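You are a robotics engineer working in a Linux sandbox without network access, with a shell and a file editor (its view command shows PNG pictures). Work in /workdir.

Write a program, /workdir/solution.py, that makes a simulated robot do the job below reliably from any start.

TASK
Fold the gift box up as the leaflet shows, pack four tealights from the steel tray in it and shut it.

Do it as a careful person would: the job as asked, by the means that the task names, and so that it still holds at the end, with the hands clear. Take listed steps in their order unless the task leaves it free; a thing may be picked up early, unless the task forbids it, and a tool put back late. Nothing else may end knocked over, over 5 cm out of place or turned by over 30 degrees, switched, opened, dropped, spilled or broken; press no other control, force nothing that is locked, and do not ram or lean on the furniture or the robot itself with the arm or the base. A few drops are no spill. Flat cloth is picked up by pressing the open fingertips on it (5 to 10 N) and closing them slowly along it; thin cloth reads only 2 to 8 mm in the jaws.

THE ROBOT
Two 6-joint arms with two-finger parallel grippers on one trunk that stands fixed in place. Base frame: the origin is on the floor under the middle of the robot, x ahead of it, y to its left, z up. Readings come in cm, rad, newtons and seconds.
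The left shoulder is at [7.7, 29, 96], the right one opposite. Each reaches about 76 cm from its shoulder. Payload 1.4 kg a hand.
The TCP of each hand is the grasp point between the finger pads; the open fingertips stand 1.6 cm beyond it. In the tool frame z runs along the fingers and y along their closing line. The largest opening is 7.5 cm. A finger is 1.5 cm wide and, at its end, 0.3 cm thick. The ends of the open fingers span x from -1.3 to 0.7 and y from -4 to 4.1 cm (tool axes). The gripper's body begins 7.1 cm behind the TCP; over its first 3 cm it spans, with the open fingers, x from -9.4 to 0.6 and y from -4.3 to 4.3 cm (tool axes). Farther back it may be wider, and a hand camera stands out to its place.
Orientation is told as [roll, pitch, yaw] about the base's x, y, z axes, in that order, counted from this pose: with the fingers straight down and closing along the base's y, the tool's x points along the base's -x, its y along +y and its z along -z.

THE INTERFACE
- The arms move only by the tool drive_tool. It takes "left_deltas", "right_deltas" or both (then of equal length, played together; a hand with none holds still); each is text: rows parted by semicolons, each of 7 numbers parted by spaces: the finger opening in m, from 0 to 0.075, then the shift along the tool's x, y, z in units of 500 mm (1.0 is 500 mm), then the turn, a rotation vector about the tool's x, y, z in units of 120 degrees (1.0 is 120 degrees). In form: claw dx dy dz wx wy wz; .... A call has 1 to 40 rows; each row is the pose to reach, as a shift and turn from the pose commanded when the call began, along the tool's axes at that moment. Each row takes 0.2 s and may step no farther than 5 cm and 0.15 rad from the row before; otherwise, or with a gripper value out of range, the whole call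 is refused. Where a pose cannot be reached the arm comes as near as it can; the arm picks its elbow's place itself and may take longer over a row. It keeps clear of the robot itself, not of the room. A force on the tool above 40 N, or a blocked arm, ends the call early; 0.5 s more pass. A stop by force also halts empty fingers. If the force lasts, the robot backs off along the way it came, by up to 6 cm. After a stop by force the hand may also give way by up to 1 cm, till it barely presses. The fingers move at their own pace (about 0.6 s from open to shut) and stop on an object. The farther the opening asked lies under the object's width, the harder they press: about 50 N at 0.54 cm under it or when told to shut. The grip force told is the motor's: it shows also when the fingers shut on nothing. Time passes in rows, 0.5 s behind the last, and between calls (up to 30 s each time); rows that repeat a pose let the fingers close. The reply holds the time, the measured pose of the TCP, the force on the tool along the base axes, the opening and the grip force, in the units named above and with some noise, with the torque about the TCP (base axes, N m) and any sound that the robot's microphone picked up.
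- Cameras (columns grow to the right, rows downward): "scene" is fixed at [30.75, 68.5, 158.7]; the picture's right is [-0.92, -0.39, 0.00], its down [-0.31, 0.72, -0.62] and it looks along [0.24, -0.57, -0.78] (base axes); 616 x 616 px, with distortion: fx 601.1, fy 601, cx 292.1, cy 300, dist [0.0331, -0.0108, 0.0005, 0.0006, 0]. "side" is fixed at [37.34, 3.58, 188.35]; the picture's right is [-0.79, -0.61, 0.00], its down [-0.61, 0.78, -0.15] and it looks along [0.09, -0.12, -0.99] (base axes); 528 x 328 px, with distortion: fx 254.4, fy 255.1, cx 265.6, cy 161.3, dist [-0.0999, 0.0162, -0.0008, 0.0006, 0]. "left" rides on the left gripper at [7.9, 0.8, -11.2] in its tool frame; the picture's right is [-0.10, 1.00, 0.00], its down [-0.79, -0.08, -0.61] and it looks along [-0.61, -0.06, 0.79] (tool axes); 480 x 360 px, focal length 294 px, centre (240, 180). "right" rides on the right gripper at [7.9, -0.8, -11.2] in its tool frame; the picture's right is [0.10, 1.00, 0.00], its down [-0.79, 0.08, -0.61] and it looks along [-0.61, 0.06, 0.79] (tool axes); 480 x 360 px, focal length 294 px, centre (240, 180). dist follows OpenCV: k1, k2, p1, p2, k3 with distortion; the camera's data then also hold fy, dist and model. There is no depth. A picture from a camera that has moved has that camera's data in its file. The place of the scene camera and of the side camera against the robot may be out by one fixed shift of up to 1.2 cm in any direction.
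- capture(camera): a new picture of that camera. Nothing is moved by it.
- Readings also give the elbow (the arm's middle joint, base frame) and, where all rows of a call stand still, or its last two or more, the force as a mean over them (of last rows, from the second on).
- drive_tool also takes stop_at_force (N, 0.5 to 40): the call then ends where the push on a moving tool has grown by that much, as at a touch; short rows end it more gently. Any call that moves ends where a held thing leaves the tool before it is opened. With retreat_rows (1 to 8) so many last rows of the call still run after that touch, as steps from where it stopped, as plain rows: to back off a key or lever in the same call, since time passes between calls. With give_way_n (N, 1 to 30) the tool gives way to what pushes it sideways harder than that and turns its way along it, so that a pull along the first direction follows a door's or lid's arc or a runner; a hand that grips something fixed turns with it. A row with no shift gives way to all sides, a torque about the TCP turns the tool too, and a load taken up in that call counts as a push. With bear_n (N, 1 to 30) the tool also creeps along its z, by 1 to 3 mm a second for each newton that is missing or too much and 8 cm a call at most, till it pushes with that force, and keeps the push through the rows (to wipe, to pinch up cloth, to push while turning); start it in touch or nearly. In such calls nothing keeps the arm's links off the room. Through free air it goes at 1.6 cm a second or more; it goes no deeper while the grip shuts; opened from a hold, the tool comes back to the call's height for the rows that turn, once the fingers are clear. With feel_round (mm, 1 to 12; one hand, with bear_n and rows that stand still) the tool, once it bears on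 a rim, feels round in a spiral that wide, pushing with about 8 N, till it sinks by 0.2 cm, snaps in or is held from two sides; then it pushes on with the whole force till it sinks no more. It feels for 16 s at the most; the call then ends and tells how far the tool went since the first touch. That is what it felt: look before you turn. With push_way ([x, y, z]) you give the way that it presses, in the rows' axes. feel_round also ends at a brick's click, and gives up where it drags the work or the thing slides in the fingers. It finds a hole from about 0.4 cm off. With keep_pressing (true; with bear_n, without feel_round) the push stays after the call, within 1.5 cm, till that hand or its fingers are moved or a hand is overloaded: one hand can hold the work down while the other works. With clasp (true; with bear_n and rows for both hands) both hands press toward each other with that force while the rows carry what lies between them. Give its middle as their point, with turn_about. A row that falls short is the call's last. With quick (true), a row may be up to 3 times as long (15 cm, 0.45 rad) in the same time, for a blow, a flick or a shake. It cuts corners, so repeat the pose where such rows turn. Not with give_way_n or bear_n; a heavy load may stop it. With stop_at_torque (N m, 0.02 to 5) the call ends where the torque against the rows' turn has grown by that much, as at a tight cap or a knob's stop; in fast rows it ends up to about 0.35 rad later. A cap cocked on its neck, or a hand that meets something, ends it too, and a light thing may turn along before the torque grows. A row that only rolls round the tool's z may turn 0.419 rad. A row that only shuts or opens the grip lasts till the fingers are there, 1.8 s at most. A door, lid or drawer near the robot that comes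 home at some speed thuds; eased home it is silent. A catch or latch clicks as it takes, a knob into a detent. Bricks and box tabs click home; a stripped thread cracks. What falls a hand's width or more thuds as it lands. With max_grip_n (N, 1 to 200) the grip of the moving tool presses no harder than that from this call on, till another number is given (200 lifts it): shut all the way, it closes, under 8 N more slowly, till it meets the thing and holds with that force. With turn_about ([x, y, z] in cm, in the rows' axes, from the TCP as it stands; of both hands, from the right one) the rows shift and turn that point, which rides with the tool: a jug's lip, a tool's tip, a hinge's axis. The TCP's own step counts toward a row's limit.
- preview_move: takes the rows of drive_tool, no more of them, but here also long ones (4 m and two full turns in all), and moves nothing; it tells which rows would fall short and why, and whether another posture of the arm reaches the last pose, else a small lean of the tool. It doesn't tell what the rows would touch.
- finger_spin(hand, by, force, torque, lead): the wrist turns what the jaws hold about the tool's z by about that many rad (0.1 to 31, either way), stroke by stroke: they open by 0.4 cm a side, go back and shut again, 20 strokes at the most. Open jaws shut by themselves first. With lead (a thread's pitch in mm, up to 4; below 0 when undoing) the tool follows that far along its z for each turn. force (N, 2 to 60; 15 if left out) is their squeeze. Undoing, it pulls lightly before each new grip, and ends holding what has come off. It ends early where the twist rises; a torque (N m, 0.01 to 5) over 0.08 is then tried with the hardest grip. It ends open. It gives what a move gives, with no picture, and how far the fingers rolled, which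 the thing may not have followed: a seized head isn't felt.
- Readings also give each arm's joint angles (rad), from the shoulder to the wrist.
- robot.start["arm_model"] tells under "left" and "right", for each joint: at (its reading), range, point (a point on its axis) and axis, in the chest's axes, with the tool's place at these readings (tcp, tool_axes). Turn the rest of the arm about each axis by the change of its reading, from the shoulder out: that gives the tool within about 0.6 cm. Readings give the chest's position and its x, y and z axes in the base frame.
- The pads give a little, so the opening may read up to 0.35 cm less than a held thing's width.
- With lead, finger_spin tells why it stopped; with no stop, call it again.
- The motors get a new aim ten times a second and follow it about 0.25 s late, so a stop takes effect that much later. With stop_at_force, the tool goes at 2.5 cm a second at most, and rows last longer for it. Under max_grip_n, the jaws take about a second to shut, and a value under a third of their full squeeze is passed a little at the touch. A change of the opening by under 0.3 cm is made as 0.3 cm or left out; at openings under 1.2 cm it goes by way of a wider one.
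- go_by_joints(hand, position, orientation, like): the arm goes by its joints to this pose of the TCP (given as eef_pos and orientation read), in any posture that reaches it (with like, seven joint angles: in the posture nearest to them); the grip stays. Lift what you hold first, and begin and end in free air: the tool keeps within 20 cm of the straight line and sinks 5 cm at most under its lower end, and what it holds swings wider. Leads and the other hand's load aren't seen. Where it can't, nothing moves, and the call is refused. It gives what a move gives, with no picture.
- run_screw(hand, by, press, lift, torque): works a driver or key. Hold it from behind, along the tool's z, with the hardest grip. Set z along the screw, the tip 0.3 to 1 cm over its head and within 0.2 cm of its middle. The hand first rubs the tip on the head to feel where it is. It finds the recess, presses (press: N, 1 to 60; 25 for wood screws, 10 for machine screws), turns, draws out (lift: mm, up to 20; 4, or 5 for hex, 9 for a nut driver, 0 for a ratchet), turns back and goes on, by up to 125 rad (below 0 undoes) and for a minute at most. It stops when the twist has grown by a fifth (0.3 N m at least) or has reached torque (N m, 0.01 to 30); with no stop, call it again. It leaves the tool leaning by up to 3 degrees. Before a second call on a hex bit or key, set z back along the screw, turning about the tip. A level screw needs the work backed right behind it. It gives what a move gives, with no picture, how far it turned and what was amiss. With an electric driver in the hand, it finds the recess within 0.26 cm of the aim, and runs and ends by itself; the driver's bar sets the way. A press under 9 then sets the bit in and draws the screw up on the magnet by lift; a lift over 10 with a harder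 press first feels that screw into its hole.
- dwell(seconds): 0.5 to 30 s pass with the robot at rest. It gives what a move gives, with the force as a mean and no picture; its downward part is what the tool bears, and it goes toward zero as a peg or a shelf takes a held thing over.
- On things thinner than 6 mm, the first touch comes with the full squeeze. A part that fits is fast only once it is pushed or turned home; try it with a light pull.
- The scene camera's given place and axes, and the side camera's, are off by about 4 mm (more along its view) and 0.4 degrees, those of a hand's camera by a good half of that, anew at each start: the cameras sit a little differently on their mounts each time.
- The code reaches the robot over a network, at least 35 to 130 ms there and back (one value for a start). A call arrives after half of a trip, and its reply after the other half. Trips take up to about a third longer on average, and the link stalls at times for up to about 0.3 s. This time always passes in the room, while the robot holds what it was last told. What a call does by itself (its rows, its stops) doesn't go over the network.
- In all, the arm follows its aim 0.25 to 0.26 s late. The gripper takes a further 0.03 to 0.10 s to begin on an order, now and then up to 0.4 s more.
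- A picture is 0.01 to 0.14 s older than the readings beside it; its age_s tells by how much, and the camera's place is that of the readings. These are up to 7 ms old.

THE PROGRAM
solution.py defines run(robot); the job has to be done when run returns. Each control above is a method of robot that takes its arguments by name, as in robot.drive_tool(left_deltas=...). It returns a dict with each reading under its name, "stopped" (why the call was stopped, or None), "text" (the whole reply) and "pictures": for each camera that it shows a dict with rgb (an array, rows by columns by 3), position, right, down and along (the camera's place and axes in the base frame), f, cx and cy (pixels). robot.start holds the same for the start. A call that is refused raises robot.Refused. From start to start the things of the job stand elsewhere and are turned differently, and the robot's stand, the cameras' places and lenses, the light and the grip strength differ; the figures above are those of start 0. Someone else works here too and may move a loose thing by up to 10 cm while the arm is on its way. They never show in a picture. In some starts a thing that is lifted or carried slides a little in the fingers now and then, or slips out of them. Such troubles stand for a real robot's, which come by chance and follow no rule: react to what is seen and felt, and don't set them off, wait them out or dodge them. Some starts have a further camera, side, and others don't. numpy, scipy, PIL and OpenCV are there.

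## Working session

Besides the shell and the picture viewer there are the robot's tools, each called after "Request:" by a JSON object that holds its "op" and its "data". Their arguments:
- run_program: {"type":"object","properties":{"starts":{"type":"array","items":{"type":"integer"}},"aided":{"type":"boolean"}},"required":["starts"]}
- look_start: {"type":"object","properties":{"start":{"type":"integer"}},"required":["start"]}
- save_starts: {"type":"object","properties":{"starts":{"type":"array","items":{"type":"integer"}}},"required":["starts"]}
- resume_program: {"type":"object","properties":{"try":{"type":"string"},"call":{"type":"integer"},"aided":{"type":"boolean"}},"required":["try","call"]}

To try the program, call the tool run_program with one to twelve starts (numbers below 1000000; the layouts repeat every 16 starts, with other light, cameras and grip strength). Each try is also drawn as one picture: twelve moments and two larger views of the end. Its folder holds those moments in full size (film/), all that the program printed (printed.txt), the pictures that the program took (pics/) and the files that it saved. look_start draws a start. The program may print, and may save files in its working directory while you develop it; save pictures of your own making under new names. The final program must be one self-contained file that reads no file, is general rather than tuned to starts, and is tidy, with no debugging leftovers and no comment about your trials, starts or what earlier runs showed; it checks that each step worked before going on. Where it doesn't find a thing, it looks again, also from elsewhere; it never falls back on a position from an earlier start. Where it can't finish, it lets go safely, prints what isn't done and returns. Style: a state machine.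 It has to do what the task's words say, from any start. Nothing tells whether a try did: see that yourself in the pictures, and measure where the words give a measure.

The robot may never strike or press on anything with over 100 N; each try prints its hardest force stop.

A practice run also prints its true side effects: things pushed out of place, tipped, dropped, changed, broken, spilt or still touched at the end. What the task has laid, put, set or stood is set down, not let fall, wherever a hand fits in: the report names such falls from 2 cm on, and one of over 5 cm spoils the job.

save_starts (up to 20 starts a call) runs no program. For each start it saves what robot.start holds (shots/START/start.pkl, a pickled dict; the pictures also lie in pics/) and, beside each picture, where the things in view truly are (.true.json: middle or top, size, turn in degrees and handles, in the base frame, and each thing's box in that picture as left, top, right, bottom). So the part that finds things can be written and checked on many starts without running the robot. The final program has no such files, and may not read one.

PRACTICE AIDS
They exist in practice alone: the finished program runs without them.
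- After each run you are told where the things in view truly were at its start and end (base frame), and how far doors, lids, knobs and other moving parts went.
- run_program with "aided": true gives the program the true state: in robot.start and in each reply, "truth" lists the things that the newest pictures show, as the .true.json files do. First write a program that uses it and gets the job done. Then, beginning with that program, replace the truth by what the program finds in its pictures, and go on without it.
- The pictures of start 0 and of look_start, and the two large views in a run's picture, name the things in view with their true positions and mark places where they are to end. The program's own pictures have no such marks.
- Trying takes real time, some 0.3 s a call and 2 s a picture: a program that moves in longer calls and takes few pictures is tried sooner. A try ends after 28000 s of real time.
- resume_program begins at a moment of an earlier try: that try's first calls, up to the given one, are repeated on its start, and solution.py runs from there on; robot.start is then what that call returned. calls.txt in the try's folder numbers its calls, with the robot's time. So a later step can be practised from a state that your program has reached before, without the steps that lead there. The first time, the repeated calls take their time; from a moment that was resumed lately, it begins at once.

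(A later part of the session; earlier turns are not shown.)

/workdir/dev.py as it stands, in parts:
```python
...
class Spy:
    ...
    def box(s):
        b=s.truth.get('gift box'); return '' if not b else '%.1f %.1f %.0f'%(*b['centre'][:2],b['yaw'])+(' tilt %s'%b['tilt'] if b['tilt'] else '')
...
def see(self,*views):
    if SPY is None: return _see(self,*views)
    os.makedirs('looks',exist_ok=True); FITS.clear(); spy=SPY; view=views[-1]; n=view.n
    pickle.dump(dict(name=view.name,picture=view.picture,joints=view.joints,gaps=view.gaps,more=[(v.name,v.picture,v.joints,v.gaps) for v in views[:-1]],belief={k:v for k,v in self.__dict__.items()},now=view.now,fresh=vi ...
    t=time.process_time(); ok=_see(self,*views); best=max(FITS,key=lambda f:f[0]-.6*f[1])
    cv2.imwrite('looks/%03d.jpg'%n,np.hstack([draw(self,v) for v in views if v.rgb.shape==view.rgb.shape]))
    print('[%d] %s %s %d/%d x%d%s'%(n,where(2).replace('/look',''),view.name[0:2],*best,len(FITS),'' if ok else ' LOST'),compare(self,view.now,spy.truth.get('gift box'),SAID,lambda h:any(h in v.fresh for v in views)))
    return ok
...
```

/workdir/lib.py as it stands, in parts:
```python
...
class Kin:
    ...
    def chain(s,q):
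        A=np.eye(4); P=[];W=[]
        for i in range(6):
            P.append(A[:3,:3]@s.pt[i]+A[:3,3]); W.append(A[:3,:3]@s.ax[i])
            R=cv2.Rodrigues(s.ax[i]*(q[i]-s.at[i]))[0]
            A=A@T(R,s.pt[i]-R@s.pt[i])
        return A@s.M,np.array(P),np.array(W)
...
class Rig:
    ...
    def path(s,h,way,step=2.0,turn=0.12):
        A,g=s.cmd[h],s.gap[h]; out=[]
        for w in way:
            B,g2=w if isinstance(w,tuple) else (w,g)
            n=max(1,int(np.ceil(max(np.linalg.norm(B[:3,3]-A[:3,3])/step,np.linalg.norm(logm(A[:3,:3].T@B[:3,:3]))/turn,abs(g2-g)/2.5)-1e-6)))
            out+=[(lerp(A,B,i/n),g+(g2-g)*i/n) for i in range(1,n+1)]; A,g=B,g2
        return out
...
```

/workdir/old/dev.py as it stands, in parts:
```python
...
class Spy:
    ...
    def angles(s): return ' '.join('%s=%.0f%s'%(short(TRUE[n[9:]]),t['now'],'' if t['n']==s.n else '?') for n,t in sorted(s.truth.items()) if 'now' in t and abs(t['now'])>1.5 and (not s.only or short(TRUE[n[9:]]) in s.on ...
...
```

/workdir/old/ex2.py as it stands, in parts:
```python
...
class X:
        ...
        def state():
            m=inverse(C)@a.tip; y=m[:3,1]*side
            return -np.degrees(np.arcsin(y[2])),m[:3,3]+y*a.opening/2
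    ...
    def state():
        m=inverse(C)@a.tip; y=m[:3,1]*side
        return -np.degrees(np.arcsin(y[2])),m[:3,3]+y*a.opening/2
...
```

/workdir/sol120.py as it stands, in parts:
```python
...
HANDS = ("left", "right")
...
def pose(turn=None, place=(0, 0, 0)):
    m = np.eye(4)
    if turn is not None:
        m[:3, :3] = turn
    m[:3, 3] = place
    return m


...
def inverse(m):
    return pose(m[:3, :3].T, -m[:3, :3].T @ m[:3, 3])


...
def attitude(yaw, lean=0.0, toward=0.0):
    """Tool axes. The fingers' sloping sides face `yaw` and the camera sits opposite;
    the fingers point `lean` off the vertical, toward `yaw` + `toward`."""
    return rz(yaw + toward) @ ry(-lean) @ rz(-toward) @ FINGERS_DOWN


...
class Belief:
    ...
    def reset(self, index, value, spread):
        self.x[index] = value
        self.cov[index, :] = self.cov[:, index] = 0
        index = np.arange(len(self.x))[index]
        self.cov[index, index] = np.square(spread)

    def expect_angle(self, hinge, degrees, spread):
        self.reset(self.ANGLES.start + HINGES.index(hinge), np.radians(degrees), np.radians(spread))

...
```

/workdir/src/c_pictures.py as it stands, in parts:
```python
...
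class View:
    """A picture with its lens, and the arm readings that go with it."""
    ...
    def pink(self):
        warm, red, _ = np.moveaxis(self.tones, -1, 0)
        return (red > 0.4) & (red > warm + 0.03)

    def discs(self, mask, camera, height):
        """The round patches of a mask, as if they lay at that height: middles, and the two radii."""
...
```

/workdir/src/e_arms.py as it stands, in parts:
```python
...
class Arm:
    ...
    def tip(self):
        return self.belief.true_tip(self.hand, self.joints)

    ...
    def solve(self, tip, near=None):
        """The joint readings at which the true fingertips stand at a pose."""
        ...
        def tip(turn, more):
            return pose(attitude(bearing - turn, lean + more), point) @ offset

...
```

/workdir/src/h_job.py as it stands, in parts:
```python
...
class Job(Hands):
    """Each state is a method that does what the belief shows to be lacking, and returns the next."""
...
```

View /workdir/v/a.png

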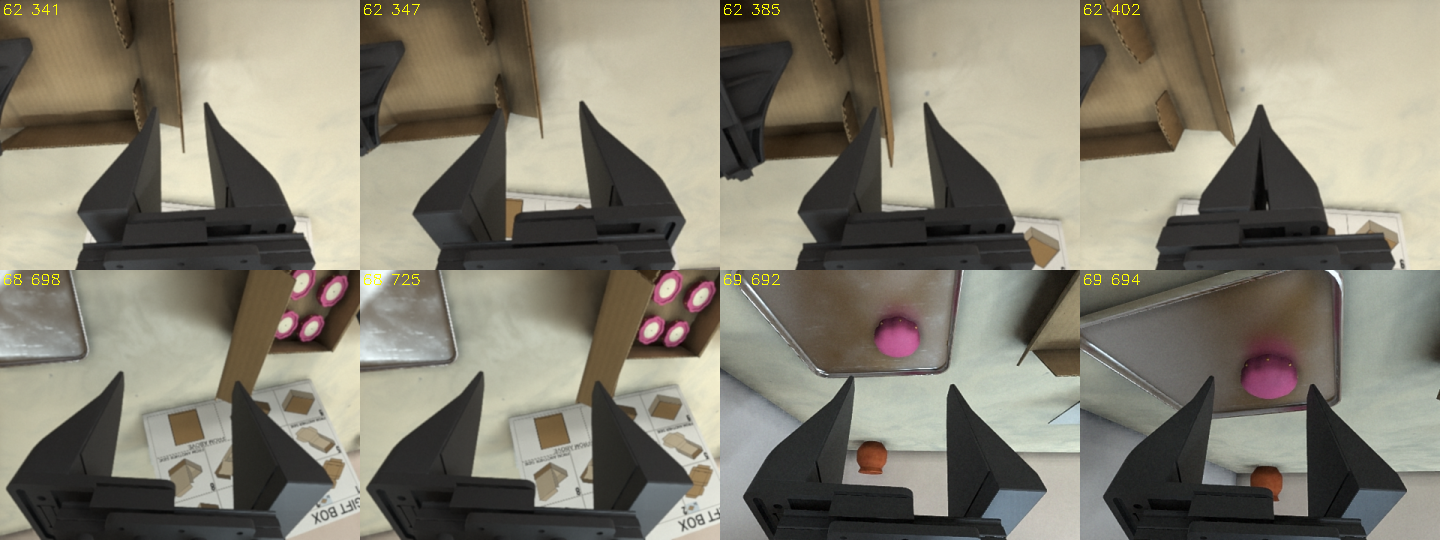

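```bash
cd /workdir && cat > off.py <<'E'
"""Offline: a picture of an unaided try, fitted from the true end state."""
import sys,json,glob,pickle; sys.path.insert(0,'/workdir')
import dev; from dev import *
st=pickle.load(open('/workdir/shots/3/start.pkl','rb'))
class R: start=st
def load(run,n):
    p=glob.glob('/workdir/runs/%s/pics/%03d_*.png'%(run,n))[0]; name=p.split('_')[-1][:-4]
    pic=json.load(open(p[:-3]+'json')); pic['rgb']=cv2.imread(p)[:,:,::-1].copy(); job=Job(R()); joints={h:a.joints for h,a in job.arms.items()}
    joints['left']=job.arms['left'].solve(pose(attitude(0),(30,42,98))); joints['right']=job.arms['right'].solve(pose(attitude(0),(30,-35,98)))
    v=View(name,pic,joints,{'left':4,'right':7})
    if name in HANDS:
        v0=View(name,st['pictures'][name],None,None); a=job.arms[name]; mount=inverse(a.chain.tip(a.joints))@v0.told
        joints[name]=a.solve(v.told@inverse(mount))
    return job,v
def setup(job,box,angles):
    b=job.belief; b.x[3]=74; b.cov[3,3]=.3**2; b.reset(b.PLACE,[box[0],box[1],np.radians(box[2])],[.5,.5,.03])
    for h,a in angles.items(): b.expect_angle(h,a,3)
if __name__=='__main__':
    A={'front':89.5,'rim':80,'inner':99,'side+':89,'side-':91,'front ear+':89,'front ear-':89,'back ear+':85,'back ear-':84,'wing+':97,'wing-':97,'flap':57,'back':0,'lid':0}
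    for n in (705,694,700):
        job,v=load('120_start67',n); setup(job,(37.6,6.8,180),A); c0=v.card.copy(); ok=job.belief.see(v); print(n,ok,c0,v.card,dev.FITS[-2:])
    job,v=load('120_start67',705)
    for x,y in ((200,170),(20,150),(240,100),(350,100),(100,190)): print((x,y),v.tones[y,x])
    for n in (692,694):
        job,v=load('120_start69',n); print(n,[(m.round(1),r.round(2),round(f,2)) for m,r,f in v.discs(v.pink(),v.told,75)])
    print(v.tones[100:170:6,255])
E
python off.py
```

```text
705 False [0.34 0.09 4.44] [0.15 0.47 4.83] [(np.float64(8.0), np.float64(91.35000000000002)), (np.float64(7.0), np.float64(50.65))]
694 False [0.35 0.09 4.43] [0.15 0.47 4.83] [(np.float64(9.0), np.float64(93.75000000000001)), (np.float64(8.0), np.float64(49.8))]
700 True [0.38 0.09 4.55] [0.17 0.   4.81] [(np.float64(8.0), np.float64(49.8)), (np.float64(225.0), np.float64(165.25))]
(200, 170) [-0.11 -0.11  4.28]
(20, 150) [ 0.15 -0.    4.83]
(240, 100) [0.32 0.08 4.59]
(350, 100) [-0.05 -0.09  5.3 ]
(100, 190) [0.43 0.21 3.98]
692 [(array([ 41. , -37.5,  75. ]), array([2.51, 3.64]), np.float64(0.98))]
694 []
[[0.47 0.62 4.31]
 [0.42 0.65 4.21]
 [0.35 0.65 4.  ]
 [0.35 0.68 4.14]
 [0.37 0.74 4.24]
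 [0.32 0.68 4.44]
 [0.28 0.64 4.68]
 [0.25 0.61 4.75]
 [0.23 0.59 4.77]
 [0.23 0.63 4.77]
 [0.25 0.63 4.81]
 [0.25 0.66 4.82]]
```

```bash
cd /workdir && wc -l src/*.py && cat src/d_belief.py
```

```text
   174 src/a_geometry.py
   124 src/b_box.py
   269 src/c_pictures.py
   321 src/d_belief.py
   326 src/e_arms.py
   513 src/f_folding.py
   286 src/g_packing.py
   357 src/h_job.py
  2370 total


# ---------------------------------------------------------------- belief

WORKSPACE = (45, 10, 74)  # the middle of the search, at the usual height of a table
# Spheres that cover the hand: x, y, z from the fingertips, and a radius.
HAND_SPHERES = np.array([
    (-0.5, 0, -1, 1.3), (-1.5, 0, -3.5, 2.5), (-2, 0, -7, 3.5), (-6.5, 0, -7, 3.5),
    (-2, 3, -9, 3), (-2, -3, -9, 3), (-7, 3, -9, 3), (-7, -3, -9, 3),
    (-4.4, 0, -13, 3.5), (-4.4, 0, -17, 3.8), (2, 0, -12.8, 1.2), (5, 0, -12.8, 1.2),
    (7.9, 0, -12.8, 2.2)])


def behind(centres, radii, origin, points):
    """Which points are hidden from `origin` by one of the spheres."""
    sight, hidden = points - origin, np.zeros(points.shape[:-1], bool)
    for centre, radius in zip(centres - origin, radii):
        share = np.clip((sight @ centre) / (sight ** 2).sum(-1), 0, 1)
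        hidden |= ((sight * share[..., None] - centre) ** 2).sum(-1) < radius ** 2
    return hidden


class Belief:
    """An iterated Kalman filter over the box's place, its creases, the table's height,
    and the errors of the joint readings and of the cameras' mounts."""

    PLACE, TABLE, ANGLES = slice(0, 3), 3, slice(4, 18)
    JITTERS = slice(18, 24), slice(60, 66)  # of the hand, in each of two pictures
    OFFSETS = {"left": slice(24, 30), "right": slice(30, 36)}
    SHIFTS = {"left": slice(66, 69), "right": slice(69, 72)}
    MOUNTS = {"left": slice(36, 42), "right": slice(42, 48),
              "scene": slice(48, 54), "side": slice(54, 60)}
    JITTER_SPREAD = [0.25] * 3 + [0.013] * 3

    def __init__(self, chains):
        self.chains = chains
        self.guesses = [{}]  # sets of angles that the last deed may have left, the likeliest first
        self.edge = 0.0  # the x from which on there is sure to be table
        self.x = np.zeros(72)
        self.x[:4] = WORKSPACE[0], WORKSPACE[1], 0, WORKSPACE[2]
        spread = np.full(72, 0.002)
        spread[self.PLACE], spread[self.TABLE] = [2, 2, 0.05], 2.0
        for hand in HANDS:
            spread[self.OFFSETS[hand]], spread[self.SHIFTS[hand]] = np.radians([0.6, 0.8, 1.4, 4, 2, 3]), 10
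            spread[self.MOUNTS[hand]] = [0.2, 0.2, 0.3] + [0.005] * 3
        for name in ("scene", "side"):
            spread[self.MOUNTS[name]] = [0.8, 0.8, 1.0] + [0.007] * 3
        self.cov = np.diag(spread ** 2)
        # Whatever the joints' offsets, the fingertips' place is nearly right straight ahead of the shoulder.
        for hand, chain in chains.items():
            jacobian = np.zeros((3, len(self.x)))
            jacobian[:, self.OFFSETS[hand]] = chain.jacobian(np.radians([0, 25, 105, 50, 90, 0]))[:3]
            jacobian[:, self.SHIFTS[hand]] = np.eye(3)
            self.measure(jacobian, np.zeros(3), 0.4)

    # -- what is believed

    @property
    def table(self):
        return self.x[self.TABLE]

    @property
    def box(self):
        return pose(rotation([0, 0, self.x[2]]), [self.x[0], self.x[1], self.table])

    @property
    def angles(self):
        return dict(zip(HINGES, np.degrees(self.x[self.ANGLES])))

    def poses(self):
        return panel_poses(self.box, self.angles)

    def doubt(self, hinge):
        i = self.ANGLES.start + HINGES.index(hinge)
        return np.degrees(np.sqrt(self.cov[i, i]))

    def offsets(self, hand):
        return self.x[self.OFFSETS[hand]]

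    def arm_shift(self, hand):
        return self.x[self.SHIFTS[hand]]

    def true_tip(self, hand, joints):
        return shift(*self.arm_shift(hand)) @ self.chains[hand].tip(joints + self.offsets(hand))

    def arm_spheres(self, hand, joints):
        """Centres and radii of spheres that cover an arm, from the fingertips to the shoulder."""
        tip, points, _ = self.chains[hand].forward(joints + self.offsets(hand))
        links = [a + (b - a) * share for a, b in zip(points[1:4], points[2:5])
                 for share in np.linspace(0, 1, 6)]
        return (np.vstack([apply(tip, HAND_SPHERES[:, :3]), links]) + self.arm_shift(hand),
                np.r_[HAND_SPHERES[:, 3], np.full(len(links), 4.5)])

    def camera(self, view):
        """The camera's pose, and how each unknown would move it."""
        twists = np.zeros((len(self.x), 6))
        mount, jitter = self.x[self.MOUNTS[view.name]], self.x[self.JITTERS[view.slot]]
        camera = view.told @ pose(rotation(mount[3:]), mount[:3])
        if view.name in HANDS:
            chain, q = self.chains[view.name], view.joints[view.name]
            _, points, axes = chain.forward(q + self.offsets(view.name))
            tip = self.true_tip(view.name, q)
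            camera = tip @ pose(rotation(jitter[3:]), jitter[:3]) @ inverse(chain.tip(q)) @ camera
            twists[self.OFFSETS[view.name]] = np.c_[np.cross(points + self.arm_shift(view.name), axes), axes]
            twists[self.SHIFTS[view.name]] = np.eye(3, 6)
            twists[self.JITTERS[view.slot]] = twists_at(tip[:3, :3], tip[:3, 3])
        twists[self.MOUNTS[view.name]] = twists_at(camera[:3, :3], camera[:3, 3])
        return camera, twists

    # -- what is expected after a deed

    def reset(self, index, value, spread):
        self.x[index] = value
        self.cov[index, :] = self.cov[:, index] = 0
        index = np.arange(len(self.x))[index]
        self.cov[index, index] = np.square(spread)

    def expect_angle(self, hinge, degrees, spread):
        self.reset(self.ANGLES.start + HINGES.index(hinge), np.radians(degrees), np.radians(spread))

    def expect_fold(self, hinge, *likely):
        self.guesses = [{hinge: degrees} for degrees in (*likely, 0, 25, 50, 75, 100)]
        self.expect_shift(0.6, 2)

    def loosen(self, degrees, *hinges):
        for hinge in hinges:
            i = self.ANGLES.start + HINGES.index(hinge)
            self.cov[i, i] += np.radians(degrees) ** 2

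    def expect_shift(self, spread, degrees):
        self.cov[:3, :3] += np.diag([spread, spread, np.radians(degrees)]) ** 2

    def expect_box(self, box, spread, degrees):
        self.x[self.PLACE] = box[0, 3], box[1, 3], np.arctan2(box[1, 0], box[0, 0])
        self.expect_shift(spread, degrees)

    # -- what is measured

    def measure(self, jacobian, residual, noise):
        jacobian = np.atleast_2d(jacobian)
        total = jacobian @ self.cov @ jacobian.T + noise ** 2 * np.eye(len(jacobian))
        gain = np.linalg.solve(total, jacobian @ self.cov).T
        self.x += gain @ np.atleast_1d(residual)
        self.cov -= gain @ jacobian @ self.cov
        self.cov = (self.cov + self.cov.T) / 2

    def see_fingertips(self, view):
        """The hand's own fingertips show how its camera sits."""
        half = view.gaps[view.name] / 2
        for y in ([0.0] if half < 0.05 else [-half - 0.17, half + 0.17] if half > 2 else []):
            tip = self.chains[view.name].tip(view.joints[view.name])
            corner = apply(tip, [0.62, y, -0.1])
            mount = self.x[self.MOUNTS[view.name]]

            def pixel(m):
                return view.project(view.told @ pose(rotation(m[3:]), m[:3]), corner)

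            found = view.find_fingertip(pixel(mount))
            if found is not None:
                jacobian = np.zeros((2, len(self.x)))
                jacobian[:, self.MOUNTS[view.name]] = np.transpose(
                    [(pixel(mount + 1e-3 * e) - pixel(mount)) / 1e-3 for e in np.eye(6)])
                self.measure(jacobian, found - pixel(mount), 1.5)

    def hidden(self, view, camera, points):
        """Which points lie behind an arm that does not carry the camera."""
        hidden = np.zeros(points.shape[:-1], bool)
        for hand in set(HANDS) - {view.name}:
            hidden |= behind(*self.arm_spheres(hand, view.joints[hand]), camera[:3, 3], points)
        return hidden

    def tune(self, view):
        """Under a strong colour cast, take the card's tone from where the box is believed to be."""
        camera, pixels = self.camera(view)[0], view.grid.reshape(1, -1, 2)
        tones = view.sample(pixels)[0]
        met = first_hits(self.poses(), camera[:3, 3], view.rays(camera, pixels[0]))[0] >= 0
        on, around = (tones[part & (tones[:, 2] > 4.3)] for part in (met, ~met))
        warmer = on[on[:, 0] > np.median(around[:, 0]) + 0.12] if len(around) > 100 else on[:0]
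        if len(warmer) > max(100, 0.6 * len(on)):
            tone = np.median(warmer[warmer[:, 2] >= np.median(warmer[:, 2])], 0)
            if abs(tone[0] - view.card[0]) > 0.05:
                view.card = tone

    def mark_arms(self, view):
        """Mark what is dark and grey, wherever a hand may be in the picture."""
        camera = self.camera(view)[0]
        points = camera[:3, 3] + 200 * view.rays(camera, view.grid)
        near = np.zeros(points.shape[:-1], bool)
        for hand in HANDS:
            centres, radii = self.arm_spheres(hand, view.joints[hand])
            across = self.true_tip(hand, view.joints[hand])[:3, 1] * view.gaps[hand] / 2
            count, margin = (8, 0.3) if hand == view.name else (None, 2.5)
            for spheres, offset in ((slice(count), 0), (slice(3), across), (slice(3), -across)):
                near |= behind(centres[spheres] + offset, radii[spheres] + margin, camera[:3, 3], points)
        near = cv2.resize(near.astype(np.float32), view.arms.shape[::-1])
        view.arms = cv2.dilate(np.float32((near > 0) & view.is_grey(view.tones)), np.ones((5, 5)))

    def edge_rows(self, view):
        """The edges that should show, with how each unknown would move them in the picture."""
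        camera, camera_twists = self.camera(view)
        poses = self.poses()
        edges = view.card_edges(camera, poses)
        clear = ~self.hidden(view, camera, edges[0])
        points, pixels, normals, index, kinds, scales = (a[clear] for a in edges)
        slope = np.stack([((view.project(camera, points + 0.01 * e) - pixels) * normals).sum(1)
                          for e in np.eye(3)], 1) / 0.01
        lever = np.c_[slope, np.cross(points, slope)]
        jacobian = -lever @ camera_twists.T
        jacobian[:, :4] = lever @ twists_at(np.eye(3), self.box[:3, 3])[[0, 1, 5, 2]].T
        axes = np.array([poses[h][:3, :3] @ PANELS[h].axis for h in HINGES])
        pivots = np.array([apply(poses[h], PANELS[h].pivot) for h in HINGES])
        jacobian[:, self.ANGLES] = lever @ np.c_[np.cross(pivots, axes), axes].T * MOVES_WITH[index]
        noise = np.hypot(1.0, 0.15 * scales) * np.choose(kinds, (1, 1.5, 1, 1.5))
        return (pixels, normals, kinds, scales), index, jacobian, noise

    def edge_misses(self, view, widest):
        """How far off those edges are found, searching as widely as their doubt calls for."""
        edges, index, jacobian, noise = self.edge_rows(view)
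        if len(index) < 6:
            return None
        spread = 3 * np.sqrt(((jacobian @ self.cov) * jacobian).sum(1))
        reach = int(np.clip(np.percentile(spread, 90), 4, widest))
        offsets, found = view.find_edges(*edges, reach)
        found &= np.abs(offsets) < spread + 3
        return offsets, found, np.minimum(spread + 3, reach), noise, jacobian, index, edges[2]

    def fit(self, views):
        """Fit the card's edges in some pictures. Returns, per panel, the edge points that agree
        with the fit and those that a right fit would find."""
        for jitter in self.JITTERS:
            self.reset(jitter, 0, self.JITTER_SPREAD)
        prior, information = self.x.copy(), np.linalg.inv(self.cov)
        for widest in (45, 32, 22, 15, 10, 7, 5, 4):
            parts = [part for part in (self.edge_misses(view, widest) for view in views) if part]
            if not parts:
                self.x = prior
                return np.zeros((2, len(NAMES)))
            offsets, found, width, noise, jacobian, index, kinds = map(np.concatenate, zip(*parts))
            step = np.zeros(len(prior))
            for share in (1, 0.6, 0.4, 0.3):
                miss = offsets - jacobian @ step
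                weight = (found / (1 + (miss / (share * width)) ** 2) ** 2
                          / np.maximum(noise, width / 3) ** 2)
                cov = np.linalg.inv(information + jacobian.T @ (jacobian * weight[:, None]))
                step = cov @ (jacobian.T @ (weight * offsets) - information @ (self.x - prior))
            self.x += step
        self.cov = (cov + cov.T) / 2
        agree = found & (np.abs(offsets - jacobian @ step) < 0.6 * noise + 0.6)
        return (np.bincount(index, agree, len(NAMES)),
                np.bincount(index, np.choose(kinds, (0.85, 0.35, 0.85, 0.5)), len(NAMES)))

    def cover(self, view):
        """How much card less how much else the picture shows where the box should be.
        The room's floor may look like card, so card counts only before the table."""
        camera, pixels = self.camera(view)[0], view.grid.reshape(1, -1, 2)
        rays = view.rays(camera, pixels[0])
        index, depth = first_hits(self.poses(), camera[:3, 3], rays)
        met = (index >= 0) & (view.sample(pixels, view.arms)[0] < 0.5)
        met[met] = ~self.hidden(view, camera, camera[:3, 3] + rays[met] * depth[met, None])
        before_table = view.on_level(camera, pixels[0, met], self.table)[:, 0] > self.edge
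        return np.where(view.is_card(view.sample(pixels)[0, met], 0.1), before_table, -1).sum()

    def search(self, views, reach, turn):
        """Where the box's silhouette fits the pictures best, within that reach and turn."""
        box, poses, pairs = self.box, self.poses(), []
        grid = level_grid(box[:2, 3], 40 + reach, self.table)
        for view in views:
            camera = self.camera(view)[0]
            tones, shown = view.chart(camera, grid)
            shown[shown] = ~self.hidden(view, camera, grid[shown])
            chart = view.card_or_table(tones) * shown
            rays = [apply(poses[name], panel.corners) - camera[:3, 3] for name, panel in PANELS.items()]
            inside = stencil([camera[:2, 3] - box[:2, 3] + ray[:, :2] * (self.table - camera[2, 3])
                              / np.minimum(ray[:, 2:], -1) for ray in rays], 40)
            around = cv2.dilate(inside, np.ones((13, 13), np.uint8)) - inside
            pairs.append((chart, inside - 2 * around))
        offset, turned, _ = best_match(pairs, np.arange(-turn, turn + 1, 4))
        return pose(rz(turned) @ box[:3, :3], box[:3, 3] + [*offset, 0])

    def strain(self):
        """By how many degrees the card is believed to be where it cannot stay: in the table,
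        or with the front wall upright though the inner wall does not hold it."""
        angles = self.angles
        return (sum(max(0, -10 - angle) for hinge, angle in angles.items() if "ear" not in hinge)
                + max(0, min(angles["front"] - 78, 140 - angles["rim"] - angles["inner"])))

    def see(self, *views):
        """Take in pictures, fitting them from one guess after the other until one convinces.
        Returns whether the box was recognised; if not, they change nothing."""
        for slot, view in enumerate(views):
            view.slot = slot
            self.tune(view)
            self.mark_arms(view)
            if view.name in HANDS:
                self.see_fingertips(view)
        prior, fits = (self.x, self.cov), []
        for moved in (False, True):
            for rank, guess in enumerate(self.guesses):
                self.x, self.cov = prior[0].copy(), prior[1].copy()
                for hinge, degrees in guess.items():
                    self.expect_angle(hinge, degrees, 8)
                if moved:
                    self.expect_box(self.search(views, 14, 28), 1.0, 3)
                agree, due = self.fit(views)
                doubtful = MOVES_WITH[:, [HINGES.index(hinge) for hinge in guess]].any(1)
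                share = agree.sum() / max(due.sum(), 25)
                strain = self.strain()
                strayed = sum(max(0, abs(self.angles[hinge] - degrees) - 18) for hinge, degrees in guess.items())
                score = (agree.sum() - 0.6 * due.sum() + 0.4 * sum(map(self.cover, views))
                         - 8 * moved - 2 * min(rank, 2) - 3 * strain - strayed)
                fits.append((score, share, self.x, self.cov))
                if share > 1 and not strain and agree[doubtful].sum() > 1.1 * due[doubtful].sum():
                    break
            if max(fits, key=lambda fit: fit[0])[1] > 0.9:
                break
        _, share, self.x, self.cov = max(fits, key=lambda fit: fit[0])
        if share < 0.6:
            self.x, self.cov = prior
        elif all(self.doubt(hinge) < 6 for hinge in list(self.guesses[0])[:1]):
            self.guesses = [{}]
        return share >= 0.6
```

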